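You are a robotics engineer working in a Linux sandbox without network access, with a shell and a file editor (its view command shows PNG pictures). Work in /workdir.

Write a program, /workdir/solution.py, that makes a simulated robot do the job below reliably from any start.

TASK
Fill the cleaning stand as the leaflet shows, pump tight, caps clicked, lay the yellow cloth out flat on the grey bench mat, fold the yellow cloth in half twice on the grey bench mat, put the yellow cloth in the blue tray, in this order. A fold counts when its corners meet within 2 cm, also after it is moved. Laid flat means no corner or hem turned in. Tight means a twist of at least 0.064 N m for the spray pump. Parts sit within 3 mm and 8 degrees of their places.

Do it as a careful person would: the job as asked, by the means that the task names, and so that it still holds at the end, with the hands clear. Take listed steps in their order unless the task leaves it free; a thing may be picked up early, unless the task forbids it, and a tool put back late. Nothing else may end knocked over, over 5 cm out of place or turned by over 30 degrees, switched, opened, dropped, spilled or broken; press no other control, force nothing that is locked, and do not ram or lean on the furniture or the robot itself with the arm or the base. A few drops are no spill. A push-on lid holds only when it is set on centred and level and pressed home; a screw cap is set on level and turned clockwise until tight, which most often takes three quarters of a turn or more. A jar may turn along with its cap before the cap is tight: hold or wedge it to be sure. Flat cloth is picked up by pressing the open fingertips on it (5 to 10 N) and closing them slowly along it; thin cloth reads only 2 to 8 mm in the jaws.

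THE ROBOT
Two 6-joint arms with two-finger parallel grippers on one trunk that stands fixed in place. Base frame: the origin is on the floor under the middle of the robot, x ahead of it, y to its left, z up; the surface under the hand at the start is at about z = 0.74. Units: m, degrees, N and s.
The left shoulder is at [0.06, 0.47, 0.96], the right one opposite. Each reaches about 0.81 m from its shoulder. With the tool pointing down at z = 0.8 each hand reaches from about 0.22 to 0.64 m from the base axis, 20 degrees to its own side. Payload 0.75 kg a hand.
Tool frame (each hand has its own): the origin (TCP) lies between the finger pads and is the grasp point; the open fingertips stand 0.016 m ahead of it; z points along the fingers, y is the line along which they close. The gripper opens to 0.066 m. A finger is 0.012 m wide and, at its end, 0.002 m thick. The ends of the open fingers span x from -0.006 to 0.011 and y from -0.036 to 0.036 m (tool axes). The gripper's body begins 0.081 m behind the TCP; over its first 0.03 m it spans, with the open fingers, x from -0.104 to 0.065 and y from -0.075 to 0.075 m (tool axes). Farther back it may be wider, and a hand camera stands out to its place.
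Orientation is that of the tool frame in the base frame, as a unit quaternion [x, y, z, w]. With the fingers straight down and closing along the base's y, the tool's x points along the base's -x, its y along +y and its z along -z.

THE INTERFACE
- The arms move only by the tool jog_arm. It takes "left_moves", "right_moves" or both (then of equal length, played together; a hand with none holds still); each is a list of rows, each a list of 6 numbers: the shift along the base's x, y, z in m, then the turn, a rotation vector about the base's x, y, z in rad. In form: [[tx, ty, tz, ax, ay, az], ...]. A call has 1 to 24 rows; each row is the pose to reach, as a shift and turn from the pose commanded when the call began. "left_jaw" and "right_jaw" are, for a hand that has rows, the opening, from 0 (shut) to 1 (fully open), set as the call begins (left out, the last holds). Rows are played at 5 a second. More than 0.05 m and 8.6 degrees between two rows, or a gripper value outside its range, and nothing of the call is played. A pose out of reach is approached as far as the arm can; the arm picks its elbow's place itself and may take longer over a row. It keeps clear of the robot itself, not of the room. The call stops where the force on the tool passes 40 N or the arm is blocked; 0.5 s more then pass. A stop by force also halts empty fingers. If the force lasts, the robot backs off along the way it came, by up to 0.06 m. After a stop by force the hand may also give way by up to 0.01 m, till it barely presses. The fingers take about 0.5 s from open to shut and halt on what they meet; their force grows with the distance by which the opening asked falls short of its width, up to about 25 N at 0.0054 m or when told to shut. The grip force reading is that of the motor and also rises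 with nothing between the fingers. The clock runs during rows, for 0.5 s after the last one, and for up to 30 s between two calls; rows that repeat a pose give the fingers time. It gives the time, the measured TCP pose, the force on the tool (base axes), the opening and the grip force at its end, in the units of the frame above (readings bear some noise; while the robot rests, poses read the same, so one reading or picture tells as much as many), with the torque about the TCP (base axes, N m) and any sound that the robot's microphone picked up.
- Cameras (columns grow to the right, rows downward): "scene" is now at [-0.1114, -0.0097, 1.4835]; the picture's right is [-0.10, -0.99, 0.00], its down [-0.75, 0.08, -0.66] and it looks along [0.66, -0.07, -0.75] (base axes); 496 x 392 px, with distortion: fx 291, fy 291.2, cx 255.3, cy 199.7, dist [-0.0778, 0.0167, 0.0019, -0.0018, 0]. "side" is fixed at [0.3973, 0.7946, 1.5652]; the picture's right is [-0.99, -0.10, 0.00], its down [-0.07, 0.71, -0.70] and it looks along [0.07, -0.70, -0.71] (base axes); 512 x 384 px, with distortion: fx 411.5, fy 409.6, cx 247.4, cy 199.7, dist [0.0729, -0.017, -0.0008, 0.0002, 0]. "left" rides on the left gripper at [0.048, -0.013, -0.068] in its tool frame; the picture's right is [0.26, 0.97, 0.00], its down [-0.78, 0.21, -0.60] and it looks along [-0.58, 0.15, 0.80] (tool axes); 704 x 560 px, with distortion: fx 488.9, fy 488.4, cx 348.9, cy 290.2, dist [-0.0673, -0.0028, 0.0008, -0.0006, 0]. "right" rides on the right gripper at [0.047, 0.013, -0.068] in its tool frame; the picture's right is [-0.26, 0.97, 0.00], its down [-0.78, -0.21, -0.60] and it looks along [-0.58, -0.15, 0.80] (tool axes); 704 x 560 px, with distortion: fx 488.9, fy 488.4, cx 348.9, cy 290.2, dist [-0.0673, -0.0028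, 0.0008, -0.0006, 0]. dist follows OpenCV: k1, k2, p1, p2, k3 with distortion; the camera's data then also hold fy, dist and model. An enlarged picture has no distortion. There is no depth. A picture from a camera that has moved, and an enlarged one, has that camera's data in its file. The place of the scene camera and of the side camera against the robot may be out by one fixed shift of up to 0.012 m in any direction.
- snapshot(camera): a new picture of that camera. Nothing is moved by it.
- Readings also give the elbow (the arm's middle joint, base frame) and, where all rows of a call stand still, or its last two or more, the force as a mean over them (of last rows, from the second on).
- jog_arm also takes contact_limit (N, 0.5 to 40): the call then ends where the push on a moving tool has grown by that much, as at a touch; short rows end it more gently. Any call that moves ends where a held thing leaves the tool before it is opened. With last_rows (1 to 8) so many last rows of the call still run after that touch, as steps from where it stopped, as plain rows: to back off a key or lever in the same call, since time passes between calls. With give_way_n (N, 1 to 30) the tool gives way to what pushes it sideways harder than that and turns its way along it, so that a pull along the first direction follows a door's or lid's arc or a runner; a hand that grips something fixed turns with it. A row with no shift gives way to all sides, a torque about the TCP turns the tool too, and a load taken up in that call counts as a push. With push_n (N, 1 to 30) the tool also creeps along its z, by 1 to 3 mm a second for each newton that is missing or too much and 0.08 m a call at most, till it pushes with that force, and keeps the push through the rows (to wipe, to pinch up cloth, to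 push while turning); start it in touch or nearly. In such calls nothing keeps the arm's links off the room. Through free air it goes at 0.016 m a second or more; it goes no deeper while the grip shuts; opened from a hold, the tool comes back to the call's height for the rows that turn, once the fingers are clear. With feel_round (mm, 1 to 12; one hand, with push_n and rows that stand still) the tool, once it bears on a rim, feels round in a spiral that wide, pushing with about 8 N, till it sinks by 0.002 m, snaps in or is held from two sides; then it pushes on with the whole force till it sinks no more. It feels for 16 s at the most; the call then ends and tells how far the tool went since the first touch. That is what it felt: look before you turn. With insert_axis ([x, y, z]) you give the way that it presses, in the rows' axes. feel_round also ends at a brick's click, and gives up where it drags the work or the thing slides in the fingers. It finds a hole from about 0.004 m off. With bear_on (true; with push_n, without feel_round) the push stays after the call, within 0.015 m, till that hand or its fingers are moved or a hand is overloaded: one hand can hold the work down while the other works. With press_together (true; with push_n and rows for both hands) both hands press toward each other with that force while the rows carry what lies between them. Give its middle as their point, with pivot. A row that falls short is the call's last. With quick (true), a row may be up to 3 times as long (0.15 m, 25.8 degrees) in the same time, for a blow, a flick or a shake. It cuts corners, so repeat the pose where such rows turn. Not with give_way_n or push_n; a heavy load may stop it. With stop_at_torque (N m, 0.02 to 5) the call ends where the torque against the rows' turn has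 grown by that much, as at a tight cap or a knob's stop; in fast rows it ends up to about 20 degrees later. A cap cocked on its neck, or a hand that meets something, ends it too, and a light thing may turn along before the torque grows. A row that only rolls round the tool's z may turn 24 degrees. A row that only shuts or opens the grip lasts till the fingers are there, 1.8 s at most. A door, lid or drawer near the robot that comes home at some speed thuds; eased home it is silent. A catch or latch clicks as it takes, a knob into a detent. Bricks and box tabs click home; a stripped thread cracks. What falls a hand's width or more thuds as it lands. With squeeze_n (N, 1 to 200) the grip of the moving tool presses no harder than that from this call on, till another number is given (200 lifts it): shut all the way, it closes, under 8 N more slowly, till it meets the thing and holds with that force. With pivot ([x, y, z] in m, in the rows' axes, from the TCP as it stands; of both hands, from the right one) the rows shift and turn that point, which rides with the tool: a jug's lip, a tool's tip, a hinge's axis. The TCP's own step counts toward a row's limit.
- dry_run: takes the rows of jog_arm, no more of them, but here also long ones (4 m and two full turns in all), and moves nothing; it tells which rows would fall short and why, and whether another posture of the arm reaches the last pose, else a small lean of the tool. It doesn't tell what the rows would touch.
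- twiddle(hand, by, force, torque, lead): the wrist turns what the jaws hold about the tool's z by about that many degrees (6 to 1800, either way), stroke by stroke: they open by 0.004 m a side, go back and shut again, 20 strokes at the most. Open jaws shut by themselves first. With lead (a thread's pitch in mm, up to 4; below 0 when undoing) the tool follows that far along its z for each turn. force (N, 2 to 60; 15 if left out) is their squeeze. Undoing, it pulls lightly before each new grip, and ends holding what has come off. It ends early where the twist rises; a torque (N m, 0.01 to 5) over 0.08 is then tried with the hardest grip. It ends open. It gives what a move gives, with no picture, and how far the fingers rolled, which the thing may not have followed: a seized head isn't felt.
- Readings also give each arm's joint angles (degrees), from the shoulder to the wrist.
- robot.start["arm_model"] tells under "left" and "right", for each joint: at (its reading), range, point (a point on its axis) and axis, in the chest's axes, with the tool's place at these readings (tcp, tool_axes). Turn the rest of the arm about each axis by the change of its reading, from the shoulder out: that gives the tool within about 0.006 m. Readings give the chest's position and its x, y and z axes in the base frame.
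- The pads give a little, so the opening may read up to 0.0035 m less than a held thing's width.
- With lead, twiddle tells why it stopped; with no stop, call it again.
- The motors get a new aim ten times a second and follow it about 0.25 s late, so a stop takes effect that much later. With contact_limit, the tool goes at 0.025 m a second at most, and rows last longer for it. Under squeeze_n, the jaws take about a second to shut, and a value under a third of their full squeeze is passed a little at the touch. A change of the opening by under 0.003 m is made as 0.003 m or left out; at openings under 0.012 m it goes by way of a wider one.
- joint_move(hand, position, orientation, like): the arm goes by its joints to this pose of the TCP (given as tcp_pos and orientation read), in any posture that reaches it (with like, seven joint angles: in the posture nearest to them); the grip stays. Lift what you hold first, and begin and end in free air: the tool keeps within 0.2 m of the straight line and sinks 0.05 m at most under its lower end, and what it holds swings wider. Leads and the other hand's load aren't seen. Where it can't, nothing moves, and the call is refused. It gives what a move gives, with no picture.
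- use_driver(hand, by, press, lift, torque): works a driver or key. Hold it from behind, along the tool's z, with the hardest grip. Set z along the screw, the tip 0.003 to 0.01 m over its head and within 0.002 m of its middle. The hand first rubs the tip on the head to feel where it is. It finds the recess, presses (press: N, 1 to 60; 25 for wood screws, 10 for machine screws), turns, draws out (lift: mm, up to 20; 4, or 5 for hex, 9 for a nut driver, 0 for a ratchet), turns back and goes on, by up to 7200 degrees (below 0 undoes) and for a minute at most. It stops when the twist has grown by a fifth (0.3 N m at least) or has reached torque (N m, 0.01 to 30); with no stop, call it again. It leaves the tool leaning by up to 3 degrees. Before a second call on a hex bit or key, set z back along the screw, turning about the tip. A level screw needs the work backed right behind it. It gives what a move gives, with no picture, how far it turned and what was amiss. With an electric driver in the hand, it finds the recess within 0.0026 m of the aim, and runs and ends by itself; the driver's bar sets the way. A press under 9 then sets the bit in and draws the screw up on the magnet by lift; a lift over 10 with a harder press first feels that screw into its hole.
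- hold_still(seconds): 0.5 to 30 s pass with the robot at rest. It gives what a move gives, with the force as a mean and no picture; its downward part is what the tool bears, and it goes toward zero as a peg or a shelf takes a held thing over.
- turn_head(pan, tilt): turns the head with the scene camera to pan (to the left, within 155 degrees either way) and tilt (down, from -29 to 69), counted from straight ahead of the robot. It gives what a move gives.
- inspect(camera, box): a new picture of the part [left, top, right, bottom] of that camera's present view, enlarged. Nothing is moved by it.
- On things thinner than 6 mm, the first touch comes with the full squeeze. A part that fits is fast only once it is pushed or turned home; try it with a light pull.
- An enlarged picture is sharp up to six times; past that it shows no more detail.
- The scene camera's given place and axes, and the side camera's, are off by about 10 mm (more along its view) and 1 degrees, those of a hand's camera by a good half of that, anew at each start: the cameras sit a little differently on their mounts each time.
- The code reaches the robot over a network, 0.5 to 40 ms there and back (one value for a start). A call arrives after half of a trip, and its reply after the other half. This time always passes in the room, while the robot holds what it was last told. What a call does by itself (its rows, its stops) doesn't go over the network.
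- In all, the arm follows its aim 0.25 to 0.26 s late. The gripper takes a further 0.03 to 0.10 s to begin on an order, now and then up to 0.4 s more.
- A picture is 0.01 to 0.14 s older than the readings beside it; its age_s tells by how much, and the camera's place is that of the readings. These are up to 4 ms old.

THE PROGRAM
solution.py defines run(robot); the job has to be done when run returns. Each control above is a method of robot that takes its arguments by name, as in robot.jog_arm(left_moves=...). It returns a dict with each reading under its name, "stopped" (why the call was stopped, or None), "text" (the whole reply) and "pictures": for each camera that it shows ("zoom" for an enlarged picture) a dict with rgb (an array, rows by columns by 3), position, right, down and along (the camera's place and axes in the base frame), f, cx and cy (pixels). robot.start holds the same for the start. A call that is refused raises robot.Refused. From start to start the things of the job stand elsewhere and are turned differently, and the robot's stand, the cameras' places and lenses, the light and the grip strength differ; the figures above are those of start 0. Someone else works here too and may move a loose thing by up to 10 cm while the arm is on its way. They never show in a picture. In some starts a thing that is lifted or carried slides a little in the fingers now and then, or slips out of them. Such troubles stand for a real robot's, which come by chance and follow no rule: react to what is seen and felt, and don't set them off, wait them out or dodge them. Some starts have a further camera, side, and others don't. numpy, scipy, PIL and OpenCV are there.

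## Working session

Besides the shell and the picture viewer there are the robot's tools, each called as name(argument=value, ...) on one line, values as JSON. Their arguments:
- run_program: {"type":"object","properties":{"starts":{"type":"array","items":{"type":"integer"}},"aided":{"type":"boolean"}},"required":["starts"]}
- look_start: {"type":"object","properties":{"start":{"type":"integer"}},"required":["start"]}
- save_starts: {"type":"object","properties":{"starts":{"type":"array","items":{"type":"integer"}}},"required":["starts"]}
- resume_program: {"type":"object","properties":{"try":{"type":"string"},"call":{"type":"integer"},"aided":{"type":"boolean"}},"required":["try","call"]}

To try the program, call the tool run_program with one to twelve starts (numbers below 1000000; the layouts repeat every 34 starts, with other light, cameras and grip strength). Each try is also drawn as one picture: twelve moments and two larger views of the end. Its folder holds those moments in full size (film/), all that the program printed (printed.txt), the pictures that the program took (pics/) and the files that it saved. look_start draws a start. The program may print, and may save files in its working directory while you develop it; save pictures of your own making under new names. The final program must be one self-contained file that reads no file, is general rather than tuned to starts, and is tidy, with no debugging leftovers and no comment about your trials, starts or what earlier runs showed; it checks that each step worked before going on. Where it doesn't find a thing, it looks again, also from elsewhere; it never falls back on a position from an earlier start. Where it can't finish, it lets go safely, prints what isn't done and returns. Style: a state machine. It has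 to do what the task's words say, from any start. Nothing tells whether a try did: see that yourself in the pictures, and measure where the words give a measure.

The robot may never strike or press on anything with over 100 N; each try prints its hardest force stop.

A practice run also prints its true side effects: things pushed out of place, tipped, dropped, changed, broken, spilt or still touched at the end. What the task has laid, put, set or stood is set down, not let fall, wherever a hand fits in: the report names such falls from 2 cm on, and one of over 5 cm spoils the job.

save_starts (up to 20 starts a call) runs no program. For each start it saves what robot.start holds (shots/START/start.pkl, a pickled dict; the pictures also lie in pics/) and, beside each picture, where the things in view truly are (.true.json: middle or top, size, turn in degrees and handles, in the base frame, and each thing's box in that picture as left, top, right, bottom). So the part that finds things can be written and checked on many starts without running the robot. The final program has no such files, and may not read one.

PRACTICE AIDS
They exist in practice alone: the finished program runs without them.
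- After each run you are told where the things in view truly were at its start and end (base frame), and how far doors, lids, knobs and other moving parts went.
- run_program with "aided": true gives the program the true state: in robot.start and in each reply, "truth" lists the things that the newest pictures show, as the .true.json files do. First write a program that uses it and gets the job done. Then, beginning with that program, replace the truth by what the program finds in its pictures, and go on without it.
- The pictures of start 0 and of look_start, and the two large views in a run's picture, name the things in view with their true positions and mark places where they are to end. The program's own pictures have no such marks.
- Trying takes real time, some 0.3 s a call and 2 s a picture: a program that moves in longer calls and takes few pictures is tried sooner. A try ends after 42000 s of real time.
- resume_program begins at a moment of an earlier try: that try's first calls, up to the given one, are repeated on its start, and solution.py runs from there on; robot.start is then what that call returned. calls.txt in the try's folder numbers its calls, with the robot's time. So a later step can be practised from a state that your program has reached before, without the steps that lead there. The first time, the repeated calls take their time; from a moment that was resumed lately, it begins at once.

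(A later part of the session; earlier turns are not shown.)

```bash
cd /workdir; python3 - <<'E'
p='/workdir/parts/p00_base.py'; s=open(p).read()
s=s.replace('''    """A picture with the pose and the lens of the camera that took it."""

    def __init__(self, picture, pose):
        self.rgb = picture["rgb"]
        self.pose = pose
''','''    """A picture with the camera that took it: its lens, its pose, and the reading that this is based on."""

    def __init__(self, picture, camera, basis, pose):
        self.rgb, self.camera, self.basis, self.pose = picture["rgb"], camera, basis, pose
        self.postures = {}
''')
open(p,'w').write(s)
p='/workdir/parts/p30_calib.py'; s=open(p).read()
s=s.replace('''    def solve(self, shots):
        """Fit everything to shots, a list of (camera, basis, view); returns each shot's support."""
        fingers = {hand: FingerOutline([v for c, _, v in shots if c == hand]) for hand in HANDS}
        for hand in HANDS:
            self.fit_mount(hand, fingers[hand])
        for camera, basis, view in shots:
            view.pose = self.camera_pose(camera, basis)
            if camera in HANDS:
                view.hidden = fingers[camera].hidden
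        shot_of, point_of, seen, points = feature_tracks([view for _, _, view in shots])
''','''    def solve(self, shots):
        """Fit everything to these views; returns how many features bear each of them out."""
        fingers = {hand: FingerOutline([view for view in shots if view.camera == hand]) for hand in HANDS}
        for hand in HANDS:
            self.fit_mount(hand, fingers[hand])
        for view in shots:
            view.pose = self.camera_pose(view.camera, view.basis)
            if view.camera in HANDS:
                view.hidden = fingers[view.camera].hidden
        shot_of, point_of, seen, points = feature_tracks(shots)
''')
s=s.replace("for _, _, view in shots])[shot_of, None]","for view in shots])[shot_of, None]")
s=s.replace('''        for (camera, basis, view), own in zip(shots, slack):
            view.pose = self.camera_pose(camera, basis).nudged(own)''','''        for view, own in zip(shots, slack):
            view.pose = self.camera_pose(view.camera, view.basis).nudged(own)''')
s=s.replace('''        for k, (camera, basis, _) in enumerate(shots):
''','''        for k, view in enumerate(shots):
            camera, basis = view.camera, view.basis
''')
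open(p,'w').write(s)
p='/workdir/parts/p60_see.py'; s=open(p).read()
s=s.replace('''    return Thing(LEAFLET, Pose(middle + side * R[:, 1], R))
''','''    leaflet = Thing(LEAFLET, Pose(middle + side * R[:, 1], R))
    take_best(leaflet, [view], twists(np.outer(np.arange(-0.04, 0.02, 0.002), R[:, 1])))
    return leaflet
''')
a=s.index('def hide_pieces'); hp=s[a:]; s=s[:a]
open(p,'w').write(s)
p='/workdir/parts/p20_body.py'; s=open(p).read()
s=s.replace('''def within_reach''',hp+'''def within_reach''')
s=s.replace('''    """Points on the gripper and the forearm with the tool at this pose."""''','''    """Points on the fingers, then on the gripper's body and the forearm, with the tool at this pose."""''')
s=s.replace("skin(link_piece(elbow, wrist, 0.034), 0.04)]","Pose(wrist, frame_along(elbow - wrist)).world(FOREARM_SKIN)]")
s=s.replace('''def arm_pieces(''','''FOREARM_SKIN = skin(link_piece(np.zeros(3), UP * FOREARM, 0.034), 0.05)


def arm_pieces(''')
open(p,'w').write(s)
p='/workdir/parts/p00_base.py'; s=open(p).read()
s=s.replace('''def tool_down(''','''def frame_along(way):
    return np.c_[(*across(unit(way)), unit(way))]


def tool_down(''')
open(p,'w').write(s)
E
cat > parts/p40_arm.py <<'E'
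# ---------------------------------------------------------------- moving the arms

ROW_SHIFT, ROW_TURN, MOST_ROWS = 0.048, 8.3 * DEG, 24
FEELING = {"push_n", "contact_limit", "stop_at_torque"}


def straight(hand, start, end, step):
    """Poses on the straight way, turning the way round that the wrist can go."""
    move = start.offset_to(end)
    if length(move[3:]) > 1.5:
        halfway = forward(hand, (inverse(hand, start) + inverse(hand, end)) / 2).R
        move[3:] = min(move[3:], move[3:] - 2 * np.pi * unit(move[3:]),
                       key=lambda way: length(rotvec_of(turn(way / 2) @ start.R @ halfway.T)))
    return [Pose(start.p + move[:3] * s, turn(move[3:] * s) @ start.R) for s in eased(move, step)]


def by_joints(hand, start, end, step):
    """Poses on the way on which all joints turn evenly."""
    first, last = inverse(hand, start), inverse(hand, end)
    move = np.r_[start.offset_to(end)[:3], (last - first)[3:] * 1.2]
    return [forward(hand, first + (last - first) * s) for s in eased(move, step)]


def eased(move, step):
    """The shares of a move that its rows reach; a fast move ends on a short row."""
    rows = max(length(move[:3]) / step, length(move[3:]) / (7.5 * DEG))
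    count = max(1, int(np.ceil(rows)))
    shares = np.arange(1, count + 1) / count
    return np.r_[shares[:-1], 1 - 0.2 / count, 1] if rows > 0.5 and step > 0.015 else shares


class Arm:
    """One arm: where it truly is, and how far its soft, rubbing joints have to be led."""

    def __init__(self, hand, calibration, reply):
        self.hand = hand
        self.calibration = calibration
        self.read(reply)
        self.aim = self.q.copy()
        self.lean, self.trim = np.zeros(6), np.zeros(6)
        self.anchored = False

    def read(self, reply):
        self.q = read_joints(self.hand, reply)
        self.width = reply[self.hand + "_grip_width"]

    @property
    def pose(self):
        return forward(self.hand, self.q + self.calibration.offsets(self.hand))

    def give(self, q):
        """How far each joint sags under its aim, and the half width of its friction band."""
        _, wrist, tool, axes = chain(self.hand, q)
        lever = (length((wrist - SHOULDER[self.hand])[:2]) + length((tool.p - SHOULDER[self.hand])[:2])) / 2
        hanging = -np.cross(axes[3:5], tool.p - wrist)[:, 2]
        sag = np.array([0, 3.0 * lever - 0.15, 0.4, 1.7 * hanging[0], 1.7 * hanging[1] - 0.05, 0])
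        band = np.array([0.2, 0.45 + 1.6 * lever, 0.5, 0.35, 0.3, 0.3])
        return sag * DEG, band * DEG

    def aims_along(self, poses):
        """Joint aims that lead the true tool through the poses."""
        aims, place = [], self.q.copy()
        for pose in poses:
            q = inverse(self.hand, pose) - self.calibration.offsets(self.hand)
            sag, band = self.give(q)
            moves = np.abs(q - place) > 0.25 * DEG
            self.lean = np.where(moves, np.sign(q - place), self.lean * [0.5, 1, 0.8, 0.5, 0.5, 0.5])
            place = np.where(moves, q, place)
            aims.append(q - sag + self.lean * band + self.trim)
        return aims

    def correction(self, point, shift):
        """The joint steps that shift a point of the tool; the shoulder, which rubs most, is left alone."""
        pose, slopes = self.pose, jacobian(self.hand, self.q)
        at_point = slopes[:3] + np.cross(slopes[3:].T, pose.R @ point).T
        weights = np.array([1, 1, 0.15]) / MM
        rows = np.r_[at_point * weights[:, None], slopes[3:] / (1.5 * DEG), np.diag([0.1, 30, 0.5, 0.3, 0.3, 0.3]) / DEG]
        return np.linalg.lstsq(rows, np.r_[shift * weights, np.zeros(9)], rcond=None)[0]


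class Cell:
    """The robot with both arms and its cameras."""

    def __init__(self, robot):
        self.robot = robot
        self.calibration = Calibration()
        self.arms = {hand: Arm(hand, self.calibration, robot.start) for hand in HANDS}
        self.lens = dict(robot.start["pictures"])
        self.heard = ""

    def call(self, control, **arguments):
        try:
            reply = getattr(self.robot, control)(**arguments)
        except self.robot.Refused as refusal:
            raise Trouble(f"{control} was refused: {refusal}") from refusal
        for arm in self.arms.values():
            if arm.hand + "_tcp_pos" in reply:
                arm.read(reply)
        self.heard += reply["text"]
        return reply

    def anchor(self, hand, pose):
        """Go there by the joints, through free air; afterwards the commanded pose is known."""
        arm = self.arms[hand]
        arm.trim = np.zeros(6)
        aim = arm.aims_along([pose])[-1]
        commanded = forward(hand, aim)
        self.call("joint_move", hand=hand, position=commanded.p.tolist(),
                  orientation=Rotation.from_matrix(commanded.R).as_quat().tolist())
        arm.aim, arm.anchored = aim, True

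    def play(self, aims, jaws=None, **options):
        """Send joint aims, a list for each hand, as rows; returns why the robot stopped, if it did."""
        count = max(len(own) for own in aims.values())
        rows = {hand: [self.arms[hand].aim] for hand in aims}
        for k in range(count):
            ends = {hand: own[min(k, len(own) - 1)] for hand, own in aims.items()}
            steps = [forward(hand, rows[hand][-1]).offset_to(forward(hand, ends[hand])) for hand in aims]
            parts = int(max(max(length(s[:3]) / ROW_SHIFT, length(s[3:]) / ROW_TURN) for s in steps)) + 1
            for hand in aims:
                rows[hand] += list(np.linspace(rows[hand][-1], ends[hand], parts + 1)[1:])
        pending = {hand: own[1:] for hand, own in rows.items()}
        stopped = None
        while any(pending.values()) and not stopped:
            arguments = dict(options)
            for hand in aims:
                arm, batch = self.arms[hand], pending[hand][:MOST_ROWS]
                start = forward(hand, arm.aim)
                arguments[hand + "_moves"] = [start.offset_to(forward(hand, aim)).tolist() for aim in batch]
                if jaws and hand in jaws:
                    arguments[hand + "_jaw"] = float(np.clip(jaws[hand] / JAW_SPAN, 0, 1))
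                arm.aim, pending[hand] = batch[-1], pending[hand][MOST_ROWS:]
            stopped = self.call("jog_arm", **arguments)["stopped"]
        if stopped or "push_n" in options:
            for hand in aims:
                self.lose_anchor(hand)
        return stopped

    def lose_anchor(self, hand):
        """The robot has changed the arm's aim by itself, to about where the arm is."""
        arm = self.arms[hand]
        arm.aim, arm.anchored, arm.trim = arm.q.copy(), False, np.zeros(6)

    def follow(self, paths, jaws=None, **options):
        """Lead the hands through lists of true poses."""
        stopped = self.play({hand: self.arms[hand].aims_along(path) for hand, path in paths.items()}, jaws, **options)
        if stopped:
            raise Trouble("the move was stopped: " + stopped)

    def move(self, hand, pose, step=0.04, jaw=None, **options):
        self.move_both({hand: pose}, step, None if jaw is None else {hand: jaw}, **options)

    def move_both(self, poses, step=0.04, jaws=None, **options):
        self.follow({hand: straight(hand, self.arms[hand].pose, pose, step) for hand, pose in poses.items()}, jaws, **options)

    def settle(self, hand, pose, point, within=0.6 * MM):
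        """Trim the joints till that point of the tool stands over its place at the pose."""
        arm = self.arms[hand]
        for gain in (0.9, 0.6, 0.45, 0.4):
            miss = (pose.world(point) - arm.pose.world(point)) * [1, 1, 0]
            if length(miss) < within:
                return
            step = gain * arm.correction(point, miss)
            arm.trim = arm.trim + step
            self.play({hand: [arm.aim + step]})

    def stay(self, hand, rows=1, jaw=None, **options):
        """Stand still while the fingers or the robot's own feeling work."""
        return self.play({hand: [self.arms[hand].aim] * rows}, None if jaw is None else {hand: jaw}, **options)

    def view(self, camera, around=None, margin=0.0):
        """A new picture, or the part of it around some points, enlarged, with a margin in metres."""
        if around is None:
            picture = self.lens[camera] = self.call("snapshot", camera=camera)["pictures"][camera]
        else:
            whole, points = self.placed(camera, self.lens[camera]), np.reshape(around, (-1, 3))
            pixels = whole.project(points)
            half = np.ptp(pixels, axis=0) / 2 + margin / whole.pixel_size(points.mean(0))
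            half = whole.size * np.clip((half / whole.size).max(), 1 / 12, 0.5)
            middle = np.clip((pixels.min(0) + pixels.max(0)) / 2, half, whole.size - half)
            box = np.rint(np.r_[middle - half, middle + half]).astype(int).tolist()
            picture = self.call("inspect", camera=camera, box=box)["pictures"]["zoom"]
        view = self.placed(camera, picture)
        view.postures = {hand: (arm.q, arm.width) for hand, arm in self.arms.items()}
        self.hide_arms(view)
        return view

    def placed(self, camera, picture):
        basis = given_pose(picture) if camera == "scene" else self.arms[camera].q
        return View(picture, camera, basis, self.calibration.camera_pose(camera, basis))

    def hide_arms(self, view):
        pieces = []
        for hand, (q, width) in view.postures.items():
            pieces += arm_pieces(hand, q + self.calibration.offsets(hand), width)[:6 if hand == view.camera else None]
        hide_pieces(view, pieces)


def looking_at(hand, place, yaw, target):
    """The tool pose at this place whose camera has the target between and above the fingers."""
    pose = Pose(place, tool_down(yaw))
    for _ in range(3):
        camera = pose * CAMERA_MOUNT[hand]
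        pose.R = turn_between(camera.R @ unit([0, -0.08, 1]), unit(target - camera.p)) @ pose.R
    return pose


E
cat > parts/p65_bench.py <<'E'
# ---------------------------------------------------------------- the bench

PARKED = {"left": Pose([0.22, 0.56, 1.05], tool_down(0)), "right": Pose([0.24, -0.52, 1.05], tool_down(0))}
# Viewpoints round the stand: x from the stand, y, z and the hand's yaw in degrees.
VIEWPOINTS = {"left": [(-0.20, 0.46, 0.97, -50), (-0.30, 0.34, 1.03, -80), (-0.26, 0.17, 0.96, -5),
                       (-0.08, 0.10, 0.96, 60), (-0.07, 0.34, 0.99, -55)],
              "right": [(-0.07, -0.12, 0.96, 40), (-0.08, -0.12, 1.08, 120), (-0.07, -0.30, 0.96, 120),
                        (-0.23, -0.30, 1.02, 30), (-0.29, -0.14, 0.98, 70)]}


class Bench:
    """Where the things on the bench are, and how much room there is between them."""

    def __init__(self, cell):
        self.cell = cell
        self.things = {}
        self.mounted = set()
        self.mat = np.ones(CELLS.shape[:2], bool)
        self.heap = np.zeros(CELLS.shape[:2])

    def survey(self):
        """Look round the stand with all cameras, calibrate them, and find everything."""
        cell = self.cell
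        cell.call("turn_head", pan=3, tilt=50)
        wide = cell.view("scene")
        guesses = likely_poses(FIXTURES["stand"][1], [wide], find_mat([wide]), 1)
        if not guesses:
            raise Trouble("the stand is not in sight")
        stand = guesses[0][1].p + UP * 0.03
        views = [cell.view("scene", stand + [-0.1, 0, 0], 0.27), cell.view("scene", stand + [0.1, -0.04, 0.08], 0.22)]
        for spots in zip(*VIEWPOINTS.values()):
            cell.move_both({hand: looking_at(hand, [stand[0] + x, y, z], yaw * DEG, stand + [0.02, 0, 0.02])
                            for hand, (x, y, z, yaw) in zip(VIEWPOINTS, spots)}, 0.045, dict.fromkeys(HANDS, JAW_SPAN))
            views += [cell.view(hand) for hand in HANDS]
        support = cell.calibration.solve(views)
        cell.move_both(PARKED, 0.045)
        if any(sum(count >= 12 for view, count in zip(views, support) if view.camera == camera) < least
               for camera, least in (("scene", 1), ("left", 3), ("right", 3))):
            raise Trouble("the cameras do not see enough of the same features")
        wide.pose = cell.calibration.camera_pose("scene", wide.basis)
        for view in views + [wide]:
            cell.hide_arms(view)
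        self.mat = find_mat([wide])
        self.things = {"leaflet": find_leaflet(cell.calibration.landmarks, at_height(stand, TABLE), self.mat, wide)}
        views += self.overview()
        for name in list(FIXTURES) + list(PARTS):
            if not self.locate(name, views) and name in ("stand", "tray"):
                raise Trouble(f"the {name} is not in sight")

    def mat_point(self, ahead, right):
        """The point of the mat that far from its near left corner."""
        cells = CELLS[self.mat]
        return np.array([cells[:, 0].min() + ahead, cells[:, 1].max() - right, TABLE])

    def overview(self):
        """Enlarged pictures of the whole mat; they also tell where the cloth lies."""
        views = [self.cell.view("scene", self.mat_point(0.21, right), 0.2) for right in (0.19, 0.57)]
        cloth = ndimage.binary_opening(votes(views, CELLS, 8, 0, "yellow") > 0.4)
        self.heap = np.minimum(0.006 * cloth + ndimage.distance_transform_edt(cloth) * CELL, 0.055)
        return views

    def open_cells(self, but):
        """The cells on and beside the mat on which no other thing is known to stand."""
        allowed = ndimage.binary_dilation(self.mat, iterations=4)
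        for name, thing in self.things.items():
            if name == "leaflet":
                local = thing.pose.local(CELLS)
                allowed &= (local[..., 2] > 0) | (np.abs(local[..., 1]) > LEAFLET.size[1] / 2)
            elif name != but and {name, but} - {"block", "post", "dust brush"}:
                allowed &= thing.distance(CELLS + UP * 0.011) > 0.004
        return allowed

    def others(self, *but):
        return [thing for name, thing in self.things.items() if name not in but]

    def locate(self, name, views):
        """Search the views for a thing, in each way that it may rest; returns whether it was found."""
        shape, *rests = FIXTURES[name] if name in FIXTURES else (PARTS[name].shape, *PARTS[name].rests)
        allowed, matches = self.open_cells(name), []
        for rest in rests:
            colour, edges, thing = search(shape, rest, views, allowed, self.others(name, "post"))
            if colour > 0.2 and edges > 0.33:
                matches.append((edges * colour ** 0.3, thing))
                if edges > 0.6:
                    break
        if not matches:
            self.things.pop(name, None)
            return False
        thing = self.things[name] = max(matches, key=lambda match: match[0])[1]
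        if name == "dust brush" and "block" in self.things and "post" not in self.things:
            block = self.things["block"].pose.p
            self.things["post"] = Thing(POST, Pose(at_height(2 * block - thing.pose.p, TABLE), np.eye(3)))
        return True

    def refresh(self):
        """Check that the loose parts are where they were, and search for those that are not."""
        views = self.overview()
        for name in PARTS:
            if name in self.things and name not in self.mounted:
                share = colour_share(name, self.things[name], views, self.others())
                if share is not None and share < 0.3:
                    del self.things[name]
        for name in PARTS:
            if name not in self.things:
                self.locate(name, views)

    def room(self, points, ignore=()):
        """How far each of the points keeps from the things."""
        room = np.maximum(points[:, 2] - TABLE - cell_values(self.heap, points), 0.0031)
        room[cell_values(self.heap, points) == 0] = 1
        for name, thing in self.things.items():
            if name not in ignore:
                room = np.minimum(room, thing.distance(points))
        return room

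    def arm_room(self, hand, pose, width, ignore=()):
        """How far the arm keeps from everything; the fingers may come nearer than the rest, and reach the table."""
        points = arm_skin(hand, pose, width)
        fingers, rest = points[:len(FINGER_SKIN)], points[len(FINGER_SKIN):]
        rest = rest[(rest[:, 2] < TABLE + 0.18) | (self.things["leaflet"].distance(rest) < 0.05)]
        room = min(self.room(fingers, ignore).min(), 3 * (fingers[:, 2].min() - TABLE) + 0.008)
        return min(room, self.room(rest, ignore).min() - 0.005, rest[:, 2].min() - TABLE - 0.008) if len(rest) else room


E
cat > parts/p70_plan.py <<'E'
# ---------------------------------------------------------------- planning grips and routes

HOVER = Pose([0.018, 0, -0.06], np.eye(3))
GAP_TO_PICK, GAP_TO_LEAVE = 0.02, 0.009
LEAST_ROOM, GOOD_ROOM = 0.003, 0.012


def posture_cost(hand, pose):
    """How awkward the arm's posture is, counted like degrees of lean."""
    q = inverse(hand, pose) / DEG
    return abs(q[5]) / 20 + abs(q[3]) / 8 + max(0, 36 - q[2]) * 0.7 + max(0, q[4] - 105)


def pulled_in(hand, pose):
    """The pose, brought toward the shoulder if the arm falls short of it."""
    inward = unit((SHOULDER[hand] - pose.p) * [1, 1, 0])
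    for shift in np.arange(0, 0.15, 0.005):
        if inverse(hand, pose.shifted(inward * shift))[2] > 20 * DEG:
            break
    return pose.shifted(inward * shift)


class Transfer:
    """A way to take a part from one pose to another: the hand, the part's pose in it, the tool at both ends."""

    def __init__(self, cost, hand, held, pick, place):
        self.cost, self.hand, self.held, self.pick, self.place = cost, hand, held, pick, place


class Planner:
    """Finds grips and routes that the arms can reach and that keep clear of the things."""

    def __init__(self, bench):
        self.bench = bench

    def best_roll(self, hand, name, pose, held, gap, rise, worst=np.inf):
        """The best tool pose round the axis of a part at that pose, which has to go up or down by rise there."""
        if abs(pose.R[2, 2]) > 0.7:
            rolls = np.arange(0, 360, 12) * DEG
        else:
            up = pose.R.T @ UP
            rolls = np.array([bearing(up), bearing(-up)])
        tools = [pose * Pose(np.zeros(3), rot_z(roll)) * held.inverse() for roll in rolls]
        tools = [tool for tool in tools if tool.R[2, 2] < -0.5 and within_reach(hand, tool)
                 and within_reach(hand, tool.shifted(UP * rise)) and within_reach(hand, tool * HOVER)]
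        best, width = (worst, None), min(PARTS[name].width + gap, JAW_SPAN)
        for cost, tool in sorted(((posture_cost(hand, tool), tool) for tool in tools), key=lambda pair: pair[0]):
            if cost >= best[0]:
                break
            room = self.bench.arm_room(hand, tool, width, [name])
            if room > LEAST_ROOM:
                room = min(room, *(self.bench.arm_room(hand, near, width, [name])
                                   for near in (tool.toward(tool * HOVER, 0.4), tool * HOVER, tool.shifted(UP * rise))))
            cost += 30 * max(0, 1 - room / GOOD_ROOM)
            if room > LEAST_ROOM and cost < best[0]:
                best = cost, tool
        return best

    def transfer(self, name, start, end, rise, worst=np.inf):
        """The best single transfer of a part between two poses, or None."""
        part, best = PARTS[name], None
        upright = [abs(pose.R[2, 2]) > 0.7 for pose in (start, end)]
        if all(upright):
            leans = [(abs(lean) * (1 if lean >= 0 else 1.5), lean) for lean in range(-40, 41, 5)]
        elif any(upright):
            leans = [(abs(abs(lean) - 48) + 12 * (lean > 0), lean) for lean in (-55, -50, -45, -40, 40, 45, 50, 55)]
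        else:
            leans = [(abs(lean - 90), lean) for lean in range(60, 121, 10)]
        for (cost, lean), hand in itertools.product(sorted(leans), HANDS):
            limit = (best.cost if best else worst) - cost
            if limit <= 0:
                break
            held = part.held(lean * DEG)
            if not all(upright):
                held = held.shifted(UP * max(0, 0.018 - part.pad[2] - part.width / 2))
            placing, place = self.best_roll(hand, name, end, held, GAP_TO_LEAVE, rise + 0.025, limit)
            if place:
                picking, pick = self.best_roll(hand, name, start, held, GAP_TO_PICK, 0.03, limit - placing)
                if pick:
                    best = Transfer(cost + placing + picking, hand, held, pick, place)
        return best

    def free_spots(self, name):
        """Roomy places on the mat that both hands reach, the nearest to the stand first."""
        bench = self.bench
        cells = CELLS[::8, ::8][ndimage.binary_erosion(bench.mat & (bench.heap == 0), iterations=10)[::8, ::8]]
        cells = cells[(bench.room(cells + UP * 0.02, [name]) > 0.055) & (cells[:, 0] > 0.27)]
        far = np.max([length((cells - SHOULDER[hand])[:, :2]) for hand in HANDS], 0)
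        return cells[np.argsort(far + 0.3 * length(cells - bench.things["stand"].pose.p))]

    def relay(self, name, start, end, rise):
        """The first of two transfers by way of a free spot on the mat, or None."""
        rest, best = PARTS[name].rests[0 if name != "dust brush" else 1], None
        for spot in self.free_spots(name)[:40:4]:
            for yaw in rest.yaws[::4]:
                between = Pose(spot, rot_z(yaw)) * rest.pose
                second = self.transfer(name, between, end, rise, best.cost if best else np.inf)
                first = second and self.transfer(name, start, between, 0, best.cost - second.cost if best else np.inf)
                if first:
                    first.cost += second.cost
                    best = first
            if best and best.cost < 70:
                break
        return best

    def route(self, hand, start, goal, width, load=None, step=0.04):
        """Poses that go up as far as is needed, across, and down to the goal; load is (name, held)."""
        cargo = load[1].world(PARTS[load[0]].skin) if load else np.zeros((0, 3))
        ignore, lowest = [load[0]] if load else [], np.r_[cargo, finger_skin(width)]

        def room(pose):
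            own = self.bench.arm_room(hand, pose, width, ignore)
            return min(own, self.bench.room(pose.world(cargo), ignore).min(), pose.world(cargo)[:, 2].min() - TABLE) if load else own

        at_ends = [min(room(pose), 0.016) - 0.003 for pose in (start, goal)]
        for level in np.arange(0.02, 0.3, 0.02):
            tops = [pulled_in(hand, pose.shifted(UP * max(0, TABLE + level - pose.world(lowest)[:, 2].min())))
                    for pose in (start, goal)]
            if any(room(pose) < least for end, top, least in zip((start, goal), tops, at_ends)
                   for pose in straight(hand, end, top, 0.015)):
                continue
            for way in (straight, by_joints):
                probes = way(hand, *tops, 0.015)
                if all(within_reach(hand, pose, 10 * DEG) for pose in probes) and all(
                        room(pose) > min(0.016, *(least + 0.4 * length(pose.p - end.p) for end, least in zip((start, goal), at_ends)))
                        for pose in probes):
                    legs = [straight(hand, start, tops[0], 0.03), way(hand, *tops, step), straight(hand, tops[1], goal, 0.03)]
                    return [leg for leg, (a, b) in zip(legs, ((start, tops[0]), tops, (tops[1], goal)))
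                            if leg is legs[1] or length(a.p - b.p) > 0.002]
        raise Trouble(f"the {hand} hand finds no clear route")


E
cat > parts/p75_stand.py <<'E'
# ---------------------------------------------------------------- filling the stand

# Where each part goes, in the leaflet's order: on what, how high on it, and the height of the rim that it passes.
MOUNTS = {"spray bottle": ("stand", 4, 26.5), "spray pump": ("spray bottle", 14, 81.6),
          "blue cap": ("spray pump", 70.5, 88.5), "dust brush": ("stand", 4, 26.5), "swab tube": ("stand", 4, 26.5),
          "green cap": ("swab tube", 64, 75), "dust blower": ("stand", 4, 26.5)}


def seat_of(name, base):
    return base.pose * Pose(np.r_[HOLES.get(name, (0, 0))[:2], MOUNTS[name][1]] * MM, np.eye(3))


def entry_of(name):
    return (MOUNTS[name][2] - MOUNTS[name][1]) * MM


def wobble(shift, rise, tilt):
    return twists(np.diag([shift, shift, rise]), np.eye(3)[:2] * tilt)


class Fitter:
    """Picks the parts up and mounts them."""

    def __init__(self, bench):
        self.bench, self.cell, self.planner = bench, bench.cell, Planner(bench)
        self.hand, self.load = "left", None

    @property
    def arm(self):
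        return self.cell.arms[self.hand]

    def travel(self, goal, width=None):
        arm, jaws = self.arm, None if width is None else {self.hand: width}
        legs = self.planner.route(self.hand, arm.pose, goal, max(arm.width, width or 0), self.load)
        arm.trim = np.zeros(6)
        self.cell.follow({self.hand: [pose for leg in legs for pose in leg + leg[-1:]][:-1]}, jaws)

    def park(self):
        if length(self.arm.pose.p - PARKED[self.hand].p) > 0.03:
            self.travel(PARKED[self.hand])

    def use(self, hand):
        if hand != self.hand:
            self.park()
            self.hand = hand

    def plan(self, name):
        """The next transfer of a part, and whether it leads to the part's seat."""
        start, end = self.bench.things[name].pose, seat_of(name, self.bench.things[MOUNTS[name][0]])
        end = Pose(end.p, np.eye(3))
        direct = self.planner.transfer(name, start, end, entry_of(name))
        if direct and direct.cost < 90:
            return direct, True
        relay = self.planner.relay(name, start, end, entry_of(name))
        if not direct and not relay:
            raise Trouble(f"no grip on the {name} is within reach")
        return (relay, False) if relay and (not direct or relay.cost < direct.cost) else (direct, True)

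    def hover_over(self, name, tool, gap):
        """Go near a part with open fingers, and look whether and exactly where it is there."""
        thing = self.bench.things[name]
        before = thing.pose
        self.travel(tool * HOVER, min(PARTS[name].width + gap, JAW_SPAN))
        views = [self.cell.view(self.hand)]
        found = Thing(thing.shape, before)
        others = self.bench.others(name)
        if name in self.bench.mounted:
            edges = fit_edges(found, views, wobble(1.5 * MM, 1.5 * MM, 2 * DEG), others)
        else:
            edges = home_in(found, views, others)
        colour = colour_share(name, found, views, others)
        note("  hover", name, edges, colour, before.offset_to(found.pose)[:3] * 1e3)
        if edges < 0.3 or (colour is not None and colour < 0.25):
            if name not in self.bench.mounted:
                del self.bench.things[name]
            raise Trouble(f"the {name} is not where it was")
        thing.pose = found.pose
        if is_lying(thing):
            return found.pose * before.inverse() * tool
        return tool.shifted(found.point(PARTS[name].grip) - before.world(UP * PARTS[name].grip))

    def close_on(self, name, tool, point):
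        """Bring the open fingers round a part and shut them on it."""
        cell, part = self.cell, PARTS[name]
        cell.follow({self.hand: straight(self.hand, self.arm.pose, tool.toward(tool * HOVER, 0.25), 0.025)
                     + straight(self.hand, tool.toward(tool * HOVER, 0.25), tool, 0.008)})
        note("  at", self.arm.pose.offset_to(tool)[:3] * 1e3)
        cell.settle(self.hand, tool, point, 1.2 * MM)
        note("  settled", self.arm.pose.offset_to(tool)[:3] * 1e3)
        cell.stay(self.hand, 2, 0, squeeze_n=part.squeeze)
        note("  width", self.arm.width * 1e3, part.width * 1e3)
        if not part.width - 0.009 < self.arm.width < part.width + 0.004:
            self.let_go(part.width + GAP_TO_PICK)
            raise Trouble(f"the fingers did not close on the {name}")

    def pick(self, name, transfer):
        self.use(transfer.hand)
        tool = self.hover_over(name, transfer.pick, GAP_TO_PICK)
        self.close_on(name, tool, PARTS[name].pad)
        held = self.arm.pose.inverse() * self.bench.things.pop(name).pose
        held.p[1] -= held.world(UP * PARTS[name].grip)[1]
        self.load = name, held
        self.cell.move(self.hand, self.arm.pose.shifted(UP * 0.03), 0.012)
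        self.check_hold()

    def check_hold(self):
        name = self.load[0]
        if self.arm.width < PARTS[name].width * 0.4:
            self.load = None
            raise Trouble(f"the {name} has slipped out of the fingers")

    def let_go(self, width):
        """Open the fingers and draw them back."""
        self.cell.stay(self.hand, 1, width, squeeze_n=200)
        self.load = None
        clear = self.arm.pose * HOVER
        self.cell.follow({self.hand: straight(self.hand, self.arm.pose, self.arm.pose.toward(clear, 0.3), 0.01)
                          + straight(self.hand, self.arm.pose.toward(clear, 0.3), clear, 0.025)})
        if not self.arm.anchored:
            self.cell.anchor(self.hand, clear)

    def tool_for(self, place):
        """The tool pose, turned as little as may be, that holds the load's axis on that of the place."""
        held, tool = self.load[1], self.arm.pose
        R = turn_between(tool.R @ held.R[:, 2], place.R[:, 2]) @ tool.R
        return Pose(place.p - R @ held.p, R)

    def refit_load(self, views, others):
        """Find how the part sits in the fingers now."""
        (name, held), tool = self.load, self.arm.pose
        thing, pivot = Thing(PARTS[name].shape, tool * held), tool.R @ held.R[:, 2] * PARTS[name].grip
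        x, y, z = tool.R.T
        freedom = twists([x * 1.5 * MM, y * 0.5 * MM, z * 1.5 * MM], [y * 2.5 * DEG, x * 0.7 * DEG, z * 0.7 * DEG], pivot)
        edges = fit_edges(thing, views, freedom, others)
        if edges < 0.55:
            other = Thing(thing.shape, tool * held)
            for step in (2.0, 1.0):
                steps = np.arange(-6, 7)[:, None] * step
                take_best(other, views, grid_of(twists(steps * x * MM), twists(steps * z * MM),
                                                twists(turns=steps * y * 2 * DEG, about=pivot)), others, step * MM)
            edges, thing = max((edges, thing), (fit_edges(other, views, freedom, others) - 0.03, other), key=lambda pair: pair[0])
        note("  in hand", edges, (held.inverse() * tool.inverse() * thing.pose).p * 1e3, (tool.inverse() * thing.pose).p * 1e3 - held.p * 1e3,
             angle_between(thing.pose.R[:, 2], tool.R @ held.R[:, 2]) / DEG)
        self.load = name, tool.inverse() * thing.pose

    def sight_seat(self, name):
        """Look at the held part and its seat together; returns the seat as the hand's camera has it."""
        bench, base_name = self.bench, MOUNTS[name][0]
        base = bench.things[base_name]
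        rim = seat_of(name, base).p + UP * entry_of(name)
        views = [self.cell.view(self.hand), self.cell.view("scene", rim + UP * 0.02, 0.07)]
        others = bench.others(base_name) + [Thing(PARTS[name].shape, self.arm.pose * self.load[1])]
        if base_name != "stand":
            note("  base", fit_edges(base, views, wobble(0.7 * MM, 0.5 * MM, 1 * DEG), others))
        near = Thing(base.shape, base.pose)
        e1 = fit_edges(near, views[:1], twists(np.diag([1.5, 1.5, 0.5]) * MM), others)
        far = Thing(base.shape, near.pose)
        e2 = fit_edges(far, views[1:], twists(views[1].pose.R.T[:2] * 2 * MM), others)
        note("  sight", e1, e2, (near.pose.p - base.pose.p) * 1e3, (far.pose.p - near.pose.p) * 1e3)
        views[1].pose = views[1].pose.shifted(near.pose.p - far.pose.p)
        self.refit_load(views, bench.others())
        return seat_of(name, near)

    def inspect_mount(self, name, seat):
        """Fit the part where it should sit; returns how far it is off, upward and sideways, or None."""
        views = [self.cell.view(self.hand), self.cell.view("scene", seat.p + UP * 0.04, 0.07)]
        thing, others = Thing(PARTS[name].shape, seat), self.bench.others(name)
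        take_best(thing, views, twists(np.outer(np.arange(-6, entry_of(name) / MM + 3) * MM, seat.R[:, 2])), others)
        edges = fit_edges(thing, views, wobble(1 * MM, 1.5 * MM, 2.5 * DEG), others)
        colour = colour_share(name, thing, views, others)
        note("  mounted", name, edges, colour, (thing.pose.p - seat.p) * 1e3, angle_between(thing.pose.R[:, 2], UP) / DEG)
        return thing, edges


E
cd dev; cat > e_common.py <<'E'
import os
S=int(os.getcwd().split('start')[-1])
def rep(c,h,tag='',goal=None):
    a=c.arms[h]; m=(goal or a.pose).offset_to(a.pose)
    note(tag,'p',a.pose.p*1e3,'err',m[:3]*1e3,m[3:]/DEG,'lag',(a.aim-a.q)/DEG,'F',TAP.last.get(h+'_contact_force'),'T',TAP.last.get(h+'_wrist_torque'),'w',a.width)
def begin(robot):
    c=Cell(robot); b=Bench(c)
    for h in HANDS: c.anchor(h,PARKED[h])
    b.survey(); v=c.calibration.values
    note('cal',v[:6]/DEG,v[6:9]/MM,v[12:18]/DEG,v[18:21]/MM,v[24:27]/MM,v[27:]/DEG)
    pickle.dump(v,open('cal.pkl','wb')); save(b)
    for n,t in b.things.items():
        if n in robot.truth and n in PARTS: note('found',n,(t.point(t.shape.height/2)-robot.truth[n]['centre'])*1e3)
    note('missing',set(PARTS)-set(b.things))
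    return c,b
def save(b):
    os.makedirs('state',exist_ok=True)
    pickle.dump(dict(things={n:(t.pose.p,t.pose.R) for n,t in b.things.items()},mounted=b.mounted,mat=b.mat,heap=b.heap,cal=b.cell.calibration.values),open('state/%04d.pkl'%TAP.n,'wb'))
def shape_of(n): return PARTS[n].shape if n in PARTS else FIXTURES[n][0] if n in FIXTURES else POST if n=='post' else LEAFLET
def restore(b,f):
    d=pickle.load(open(f,'rb')); b.things={n:Thing(shape_of(n),Pose(*v)) for n,v in d['things'].items()}; b.mounted=d['mounted']; b.mat=d['mat']; b.heap=d['heap']
    if b.cell: b.cell.calibration.values[:]=d['cal']
def tru(n):
    t=TAP.truth.get(n); return t and (t['centre'],t['tilt'],t['yaw'],t['foot_top_z'])
E
cat > e4.py <<'E'
exec(open('/workdir/dev/e_common.py').read())
def mount(c,b,F,name):
    while True:
        t0=time.process_time(); tr,direct=F.plan(name)
        note('PLAN',name,tr.hand,direct,'cost %.0f'%tr.cost,'tilt',[round(angle_between(p.R[:,2],-UP)/DEG) for p in (tr.pick,tr.place)],'q',inverse(tr.hand,tr.pick)/DEG,inverse(tr.hand,tr.place)/DEG,'%.1fs'%(time.process_time()-t0))
        F.pick(name,tr); h=F.hand
        if direct: break
        F.travel(tr.place.shifted(UP*0.025)); F.check_hold(); F.refit_load([c.view(h)],b.others())
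        goal=F.tool_for(tr.place*tr.held)
        c.move(h,goal.shifted(-UP*0.003),0.007); rep(c,h,'  down',goal)
        b.things[name]=Thing(PARTS[name].shape,tr.place*tr.held); F.let_go(PARTS[name].width+GAP_TO_PICK)
        note('  relay',home_in(b.things[name],[c.view(h)],b.others(name)),tru(name))
    F.travel(tr.place.shifted(UP*(entry_of(name)+0.025))); F.check_hold()
    seat=F.sight_seat(name); goal=F.tool_for(Pose(seat.p,np.eye(3))); foot=F.load[1].p
    over=goal.shifted(UP*(entry_of(name)+0.005))
    c.move(h,over,0.008); rep(c,h,'  over',over); c.settle(h,over,foot); note('  foot err',(F.arm.pose.world(foot)-over.world(foot))*1e3)
    if name=='spray pump':
        over=goal.shifted(UP*0.016); c.move(h,over,0.012); collar=F.load[1].world(UP*0.06); c.settle(h,over,collar); note('  collar err',(F.arm.pose.world(collar)-over.world(collar))*1e3)
    cap='cap' in name
    if S%2:
        c.stay(h,2,push_n=22 if cap else 5,feel_round=3,insert_axis=[0,0,-1])
    else:
        if name!='spray pump':
            mid=goal.shifted(UP*max(entry_of(name)-0.007,0.0)); c.move(h,mid,0.004); rep(c,h,'  mid',mid)
        c.move(h,goal.shifted(-UP*(0.010 if cap else 0.002)),0.005)
    rep(c,h,'  in',goal)
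    F.let_go(PARTS[name].width+GAP_TO_LEAVE)
    th,e=F.inspect_mount(name,seat); b.things[name]=th; b.mounted.add(name); note('  TRUTH',tru(name),tru(MOUNTS[name][0])); save(b)
def screw(c,b,F):
    name='spray pump'; F.use('left'); th=b.things[name]; base=b.things['spray bottle']
    for lean in (0,5,10,15):
        held=PARTS[name].held(lean*DEG).shifted([-0.002,0,0.001]); cost,tool=F.planner.best_roll('left',name,Pose(th.point(0.0645)-UP*0.0645,np.eye(3)),held,0.012,0)
        if tool: break
    note('SCREW lean',lean,inverse('left',tool)/DEG)
    tool=F.hover_over(name,tool,0.014); F.close_on(name,tool,PARTS[name].pad)
    for k in range(2):
        r=c.call('twiddle',hand='left',by=360,force=15,torque=[0.07,0.1,0.15][S%3],lead=2); c.lose_anchor('left'); rep(c,'left','  tw',tool)
        c.view('scene',base.point(0.06),0.07); note('  TRUTH',tru(name),tru('spray bottle'))
    F.let_go(0.036); th,e=F.inspect_mount(name,seat_of(name,base)); b.things[name]=th; save(b)
def exp(robot):
    c,b=begin(robot); F=Fitter(b)
    for name in MOUNTS:
        for attempt in range(2):
            try:
                mount(c,b,F,name)
                if name=='spray pump': screw(c,b,F)
                break
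            except Trouble as t:
                note('TROUBLE',t)
                if F.load: F.let_go(0.06)
                if not F.arm.anchored: c.anchor(F.hand,F.arm.pose.shifted(UP*0.03))
                F.park(); b.refresh()
                if name in b.mounted or name not in b.things: break
    F.park()
E
python3 mk.py e4.py; python3 - <<'E'
p='/workdir/dev/dv.py'; s=open(p).read()
s=s.replace("v=View(p,s.cal.camera_pose(cam,given_pose(p) if cam=='scene' else s.q[n][cam])); v.camera=cam; return v","bs=given_pose(p) if cam=='scene' else s.q[n][cam]; return View(p,cam,bs,s.cal.camera_pose(cam,bs))")
s+='''
def shape_of(n): return PARTS[n].shape if n in PARTS else FIXTURES[n][0] if n in FIXTURES else POST if n=='post' else LEAFLET
def restored(f):
    b=Bench(None); d=pickle.load(open(f,'rb')); b.things={n:Thing(shape_of(n),Pose(*v)) for n,v in d['things'].items()}; b.mounted=d['mounted']; b.mat=d['mat']; b.heap=d['heap']; return b
'''
open(p,'w').write(s)
E
cat > t_plan.py <<'E'
"""plan the whole stand phase on all layouts, from the true places"""
from dv import *
from tab import truth
import time,sys
np.set_printoptions(precision=0,suppress=True,linewidth=200)
def layout(s):
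    T=truth(s); b=Bench(None)
    tr=np.array(T['blue tray']['centre']) if 'blue tray' in T else np.array(T['grey bench mat']['top'])-[0.15,0.31,0]; tr[2]=TABLE
    b.things['stand']=Thing(FIXTURES['stand'][0],Pose(tr+[0.097,0.577,0],rot_z(-np.pi/2))); b.things['tray']=Thing(FIXTURES['tray'][0],Pose(tr,np.eye(3)))
    L=T.get('leaflet',dict(centre=tr+[0.28,0.5,0],yaw=-90)); yaw=(L['yaw']+90)*DEG; R=rot_z(yaw)@rot_y(-70*DEG)
    b.things['leaflet']=Thing(LEAFLET,Pose(at_height(L['centre'],0.8725)-0.048*heading(yaw),R))
    B=T['drilled block']; b.things['block']=Thing(FIXTURES['block'][0],Pose(at_height(B['centre'],TABLE),rot_z(B['yaw']*DEG)))
    b.things['post']=Thing(POST,Pose(at_height(2*np.array(B['centre'])-T['dust brush']['centre'],TABLE),np.eye(3)))
    for n,P in PARTS.items():
        t=T[n]
        if n=='spray pump':
            p=Pose([0,0,TABLE],rot_z(t['yaw']*DEG))*P.rests[0].pose; p=p.shifted((t['centre']-p.world(UP*0.044))*[1,1,0])
        else: p=Pose(at_height(t['centre'],t['foot_top_z'][0]),np.eye(3))
        b.things[n]=Thing(P.shape,p)
    d=CELLS-tr; b.mat=(d[...,0]>-0.187)&(d[...,1]>-0.13)&(d[...,1]<0.755)
    m=np.zeros(b.mat.shape,np.uint8); C=np.array(T['yellow cloth']['corners']+T['yellow cloth']['own_corners'])
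    cv2.fillConvexPoly(m,cv2.convexHull(np.rint((C[:,:2]-CELLS[0,0,:2])/CELL)[:,::-1].astype(np.int32)),1)
    b.heap=np.minimum(0.006*m+ndimage.distance_transform_edt(m)*CELL,0.055); return b,tr
if __name__=='__main__':
  for s in (map(int,sys.argv[1:]) if len(sys.argv)>1 else range(34)):
    b,tr=layout(s); F=Fitter(b); out='%2d %.2f '%(s,tr[1]); t0=time.time(); cur=dict(PARKED)
    for name in MOUNTS:
        out+='| '
        for k in range(3):
            try: t,d=F.plan(name)
            except Trouble as e: out+='FAIL '; d=True; break
            out+='%s%d/%d:%d '%(t.hand[0].upper(),round(angle_between(t.pick.R[:,2],-UP)/DEG),round(angle_between(t.place.R[:,2],-UP)/DEG),t.cost)
            try:
                F.planner.route(t.hand,cur[t.hand],t.pick*HOVER,PARTS[name].width+0.02)
                F.planner.route(t.hand,t.pick.shifted(UP*0.03),t.place.shifted(UP*(0.025+entry_of(name)*d)),PARTS[name].width,(name,t.held))
            except Trouble as e: out+='NOROUTE '
            cur=dict(PARKED); cur[t.hand]=t.place*HOVER
            b.things[name].pose=t.place*t.held
            if d: break
        b.things[name].pose=seat_of(name,b.things[MOUNTS[name][0]])
    print(out,'%.0fs'%(time.time()-t0),flush=True)
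E
python3 t_plan.py
```

```text
 0 -0.33 | L0/0:0 | FAIL | L0/0:14 | L0/0:4 | L0/0:19 | L5/5:27 | L10/10:37  13s
 1 -0.28 | L0/0:0 | FAIL | L0/0:15 | L0/0:2 | L0/0:10 | L0/0:19 | L0/0:3  15s
 2 -0.43 | L0/0:8 | FAIL | L10/10:24 | L0/0:4 | L20/20:45 | L5/5:29 | L15/15:46  13s
 3 -0.38 | L0/0:4 | FAIL | L0/0:15 | L0/0:2 | L0/0:10 | L0/0:18 | L5/5:17  15s
 4 -0.38 | L0/0:7 | FAIL | L0/0:13 | L0/0:2 | L5/5:17 | L5/5:30 | L5/5:17  15s
 5 -0.33 | L0/0:3 | FAIL | L0/0:14 | L0/0:2 | L0/0:11 | L0/0:19 | L5/5:24  15s
 6 -0.33 | L0/0:0 | FAIL | L0/0:15 | L0/0:2 | L0/0:9 | L0/0:18 | L0/0:2  19s
 7 -0.43 | L0/0:0 | FAIL | L20/20:35 | L0/0:4 | R15/15:51 L5/5:35 | L5/5:29 | L15/15:46  16s
 8 -0.43 | L0/0:6 | FAIL | L0/0:17 | L0/0:1 | L40/40:65 | L0/0:18 | L0/0:9  18s
 9 -0.38 | L0/0:0 | FAIL | L0/0:14 | L0/0:2 | L0/0:10 | L5/5:24 | L5/5:17  17s
10 -0.48 | L40/40:53 | FAIL | R5/5:33 L10/10:24 | L5/5:27 | L15/15:58 | L20/20:45 | R35/35:46  16s
11 -0.48 | L35/35:48 | FAIL | L5/5:46 | L5/5:27 | L15/15:59 | L20/20:46 | L0/0:41 R30/30:41  17s
12 -0.28 | L0/0:6 | FAIL | L0/0:15 | L0/0:2 | L0/0:10 | L0/0:19 | L0/0:2  21s
13 -0.38 | L0/0:0 | FAIL | L0/0:18 | L0/0:2 | L0/0:10 | L10/10:40 | L5/5:17  19s
14 -0.38 | L0/0:0 | FAIL | L0/0:16 | L0/0:2 | L0/0:9 | L0/0:18 | L5/5:17  18s
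15 -0.38 | L0/0:0 | FAIL | L0/0:13 | L0/0:2 | L0/0:10 | L0/0:19 | L5/5:17  20s
16 -0.38 | L0/0:3 | FAIL | L5/5:18 | L5/5:20 | L20/20:49 | L10/10:39 | L0/0:89 L35/35:88  22s
17 -0.38 | L0/0:0 | FAIL | L0/0:20 | L0/0:2 | L0/0:10 | L0/0:18 | L5/5:17  20s
18 -0.43 | L10/10:10 | FAIL | L0/0:14 | L0/0:1 | L0/0:9 | L0/0:18 | L0/0:9  21s
19 -0.38 | L0/0:5 | FAIL | L0/0:13 | L0/0:2 | L0/0:9 | L10/10:30 | L5/5:17  21s
20 -0.38 | L0/0:0 | FAIL | L5/5:18 | L0/0:2 | L0/0:9 | L5/5:24 | L5/5:17  18s
21 -0.28 | L0/0:0 | FAIL | L0/0:13 | L0/0:2 | L0/0:10 | L10/10:32 | L0/0:2  19s
22 -0.48 | L10/10:10 | FAIL | L5/5:19 | L5/5:27 | L15/15:53 | L20/20:46 | L0/0:39 R35/35:39  17s
23 -0.28 | L0/0:0 | FAIL | L0/0:13 | L0/0:2 | L0/0:10 | L10/10:31 | L0/0:3  22s
24 -0.33 | L0/0:0 | FAIL | L0/0:13 | L0/0:4 | L0/0:18 | L5/5:26 | L10/10:36  18s
25 -0.53 | L35/35:36 | FAIL | L10/10:26 | R40/40:48 | R35/35:41 | L30/30:77 | L0/0:26 R25/25:26  17s
26 -0.38 | L0/0:0 | FAIL | L25/25:45 | L0/0:2 | L0/0:11 | L0/0:23 | L5/5:17  21s
27 -0.33 | L0/0:0 | FAIL | L0/0:16 | L0/0:2 | L0/0:10 | L0/0:20 | L0/0:2  18s
28 -0.38 | L0/0:0 | FAIL | L20/20:45 | L0/0:2 | L0/0:10 | L0/0:19 | L5/5:17  20s
29 -0.48 | L0/0:2 | FAIL | L5/5:19 | L5/5:26 | R30/30:83 L15/15:53 | L20/20:45 | L0/0:44 R30/30:42  20s
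30 -0.38 | L0/0:3 | FAIL | L5/5:19 | L5/5:20 | L15/15:50 | L10/10:41 | L35/35:86  16s
31 -0.38 | L10/10:14 | FAIL | L0/0:18 | L0/0:2 | L0/0:9 | L0/0:18 | L5/5:17  20s
Still running in the background as job /tmp/bash_jobs.1000/02d47acdfa7a (pid 3406).
```

```bash
cd /workdir/dev; kill -- -$(cat /tmp/bash_jobs.1000/02d47acdfa7a/pid) 2>/dev/null; cat > t_p2.py <<'E'
from t_plan import *
np.set_printoptions(precision=1,suppress=True,linewidth=200)
b,tr=layout(13); F=Fitter(b); n='spray pump'; b.things['spray bottle'].pose=seat_of('spray bottle',b.things['stand'])
P=PARTS[n]; pose=b.things[n].pose; end=Pose(seat_of(n,b.things['spray bottle']).p,np.eye(3))
for lean in (-50,50):
    held=P.held(lean*DEG); up=pose.R.T@UP
    for roll in (bearing(up),bearing(-up)):
        t=pose*Pose(np.zeros(3),rot_z(roll))*held.inverse(); print(lean,t.R[2,2],within_reach('left',t),inverse('left',t)/DEG,b.arm_room('left',t,0.042,[n])*1e3)
    for roll in np.arange(0,360,30)*DEG:
        t=end*Pose(np.zeros(3),rot_z(roll))*held.inverse(); print('   ',round(roll/DEG),within_reach('left',t),within_reach('left',t.shifted(UP*0.092)),inverse('left',t)/DEG,round(b.arm_room('left',t,0.031,[n])*1e3,1),round(b.arm_room('left',t,0.031,[n,'spray bottle'])*1e3,1))
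E
python3 t_p2.py
```

```text
-50 -0.7193398003386511 True [ -47.3   42.   118.3  131.2   28.7 -158.6] -13.801752888901845
-50 0.8090169943749475 False [-45.2 105.5  68.7 154.1 138.8   4.3] -213.05398379985408
    0 False False [-18.1  90.4   0.  -20.2 136.3 -26.8] -6.9 -6.9
    30 False False [-11.8  90.4   0.  -38.3 124.5 -54. ] -6.9 -6.9
    60 True True [ -7.2  71.5  38.3 -45.   93.5 -60.3] 1.6 1.6
    90 True True [ -5.9  54.8  72.4 -58.6  63.2 -62.6] 2.5 12.5
    120 True True [-10.   44.   94.5 -84.5  36.1 -59.4] 0.5 0.5
    150 False False [ -20.8   39.   104.8 -152.2   15.2  -21. ] 2.5 3.7
    180 True True [-33.3  41.1 100.5 103.8  25.7  51.9] 0.1 0.1
    210 True True [-40.4  49.6  83.   67.5  51.4  62.6] 2.5 21.0
    240 True True [-41.1  63.4  54.9  49.8  80.   61.4] 2.5 40.1
    270 False False [-37.7  90.4   0.   43.2 117.6  63.3] 2.5 35.4
    300 False False [-31.9  90.4   0.   29.1 132.2  39.4] -4.2 -4.2
    330 False False [-25.1  90.4   0.    5.7 139.4   7.5] -6.9 -6.9
50 0.8090169943749473 False [ -45.7  104.7   70.5  153.2  139.7 -176.3] -209.52727228609925
50 -0.719339800338651 True [-47.8  42.6 118.9 132.3  29.6  19.7] -11.52932523424752
    0 True True [ -33.    40.8   99.7  101.9   25.2 -125.8] -1.7 -1.7
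    30 True True [ -40.    49.2   82.7   67.1   51.4 -116.4] 1.8 24.6
    60 True True [ -40.7   62.7   55.2   49.9   79.9 -118.1] 1.8 47.4
    90 False False [ -37.4   90.     0.    43.4  117.7 -116.2] 1.8 38.7
    120 False False [ -31.8   90.     0.    29.4  132.4 -140.1] 1.8 5.0
    150 False False [ -25.1   90.     0.     5.8  139.7 -172.4] -6.7 -6.7
    180 False False [-18.2  90.    0.  -20.5 136.7 152.9] -5.1 -5.1
    210 False False [-12.1  90.    0.  -38.6 124.7 125.5] -6.7 -6.7
    240 True True [ -7.6  70.6  39.2 -45.2  93.3 119.4] 1.8 5.0
    270 True True [ -6.3  54.3  72.3 -58.5  63.2 116.6] 1.8 13.7
    300 True True [-10.5  43.7  93.8 -83.4  35.9 118.9] 1.8 4.4
    330 False False [ -20.9   38.8  103.9 -150.3   14.1  156.9] -6.7 -6.7
```

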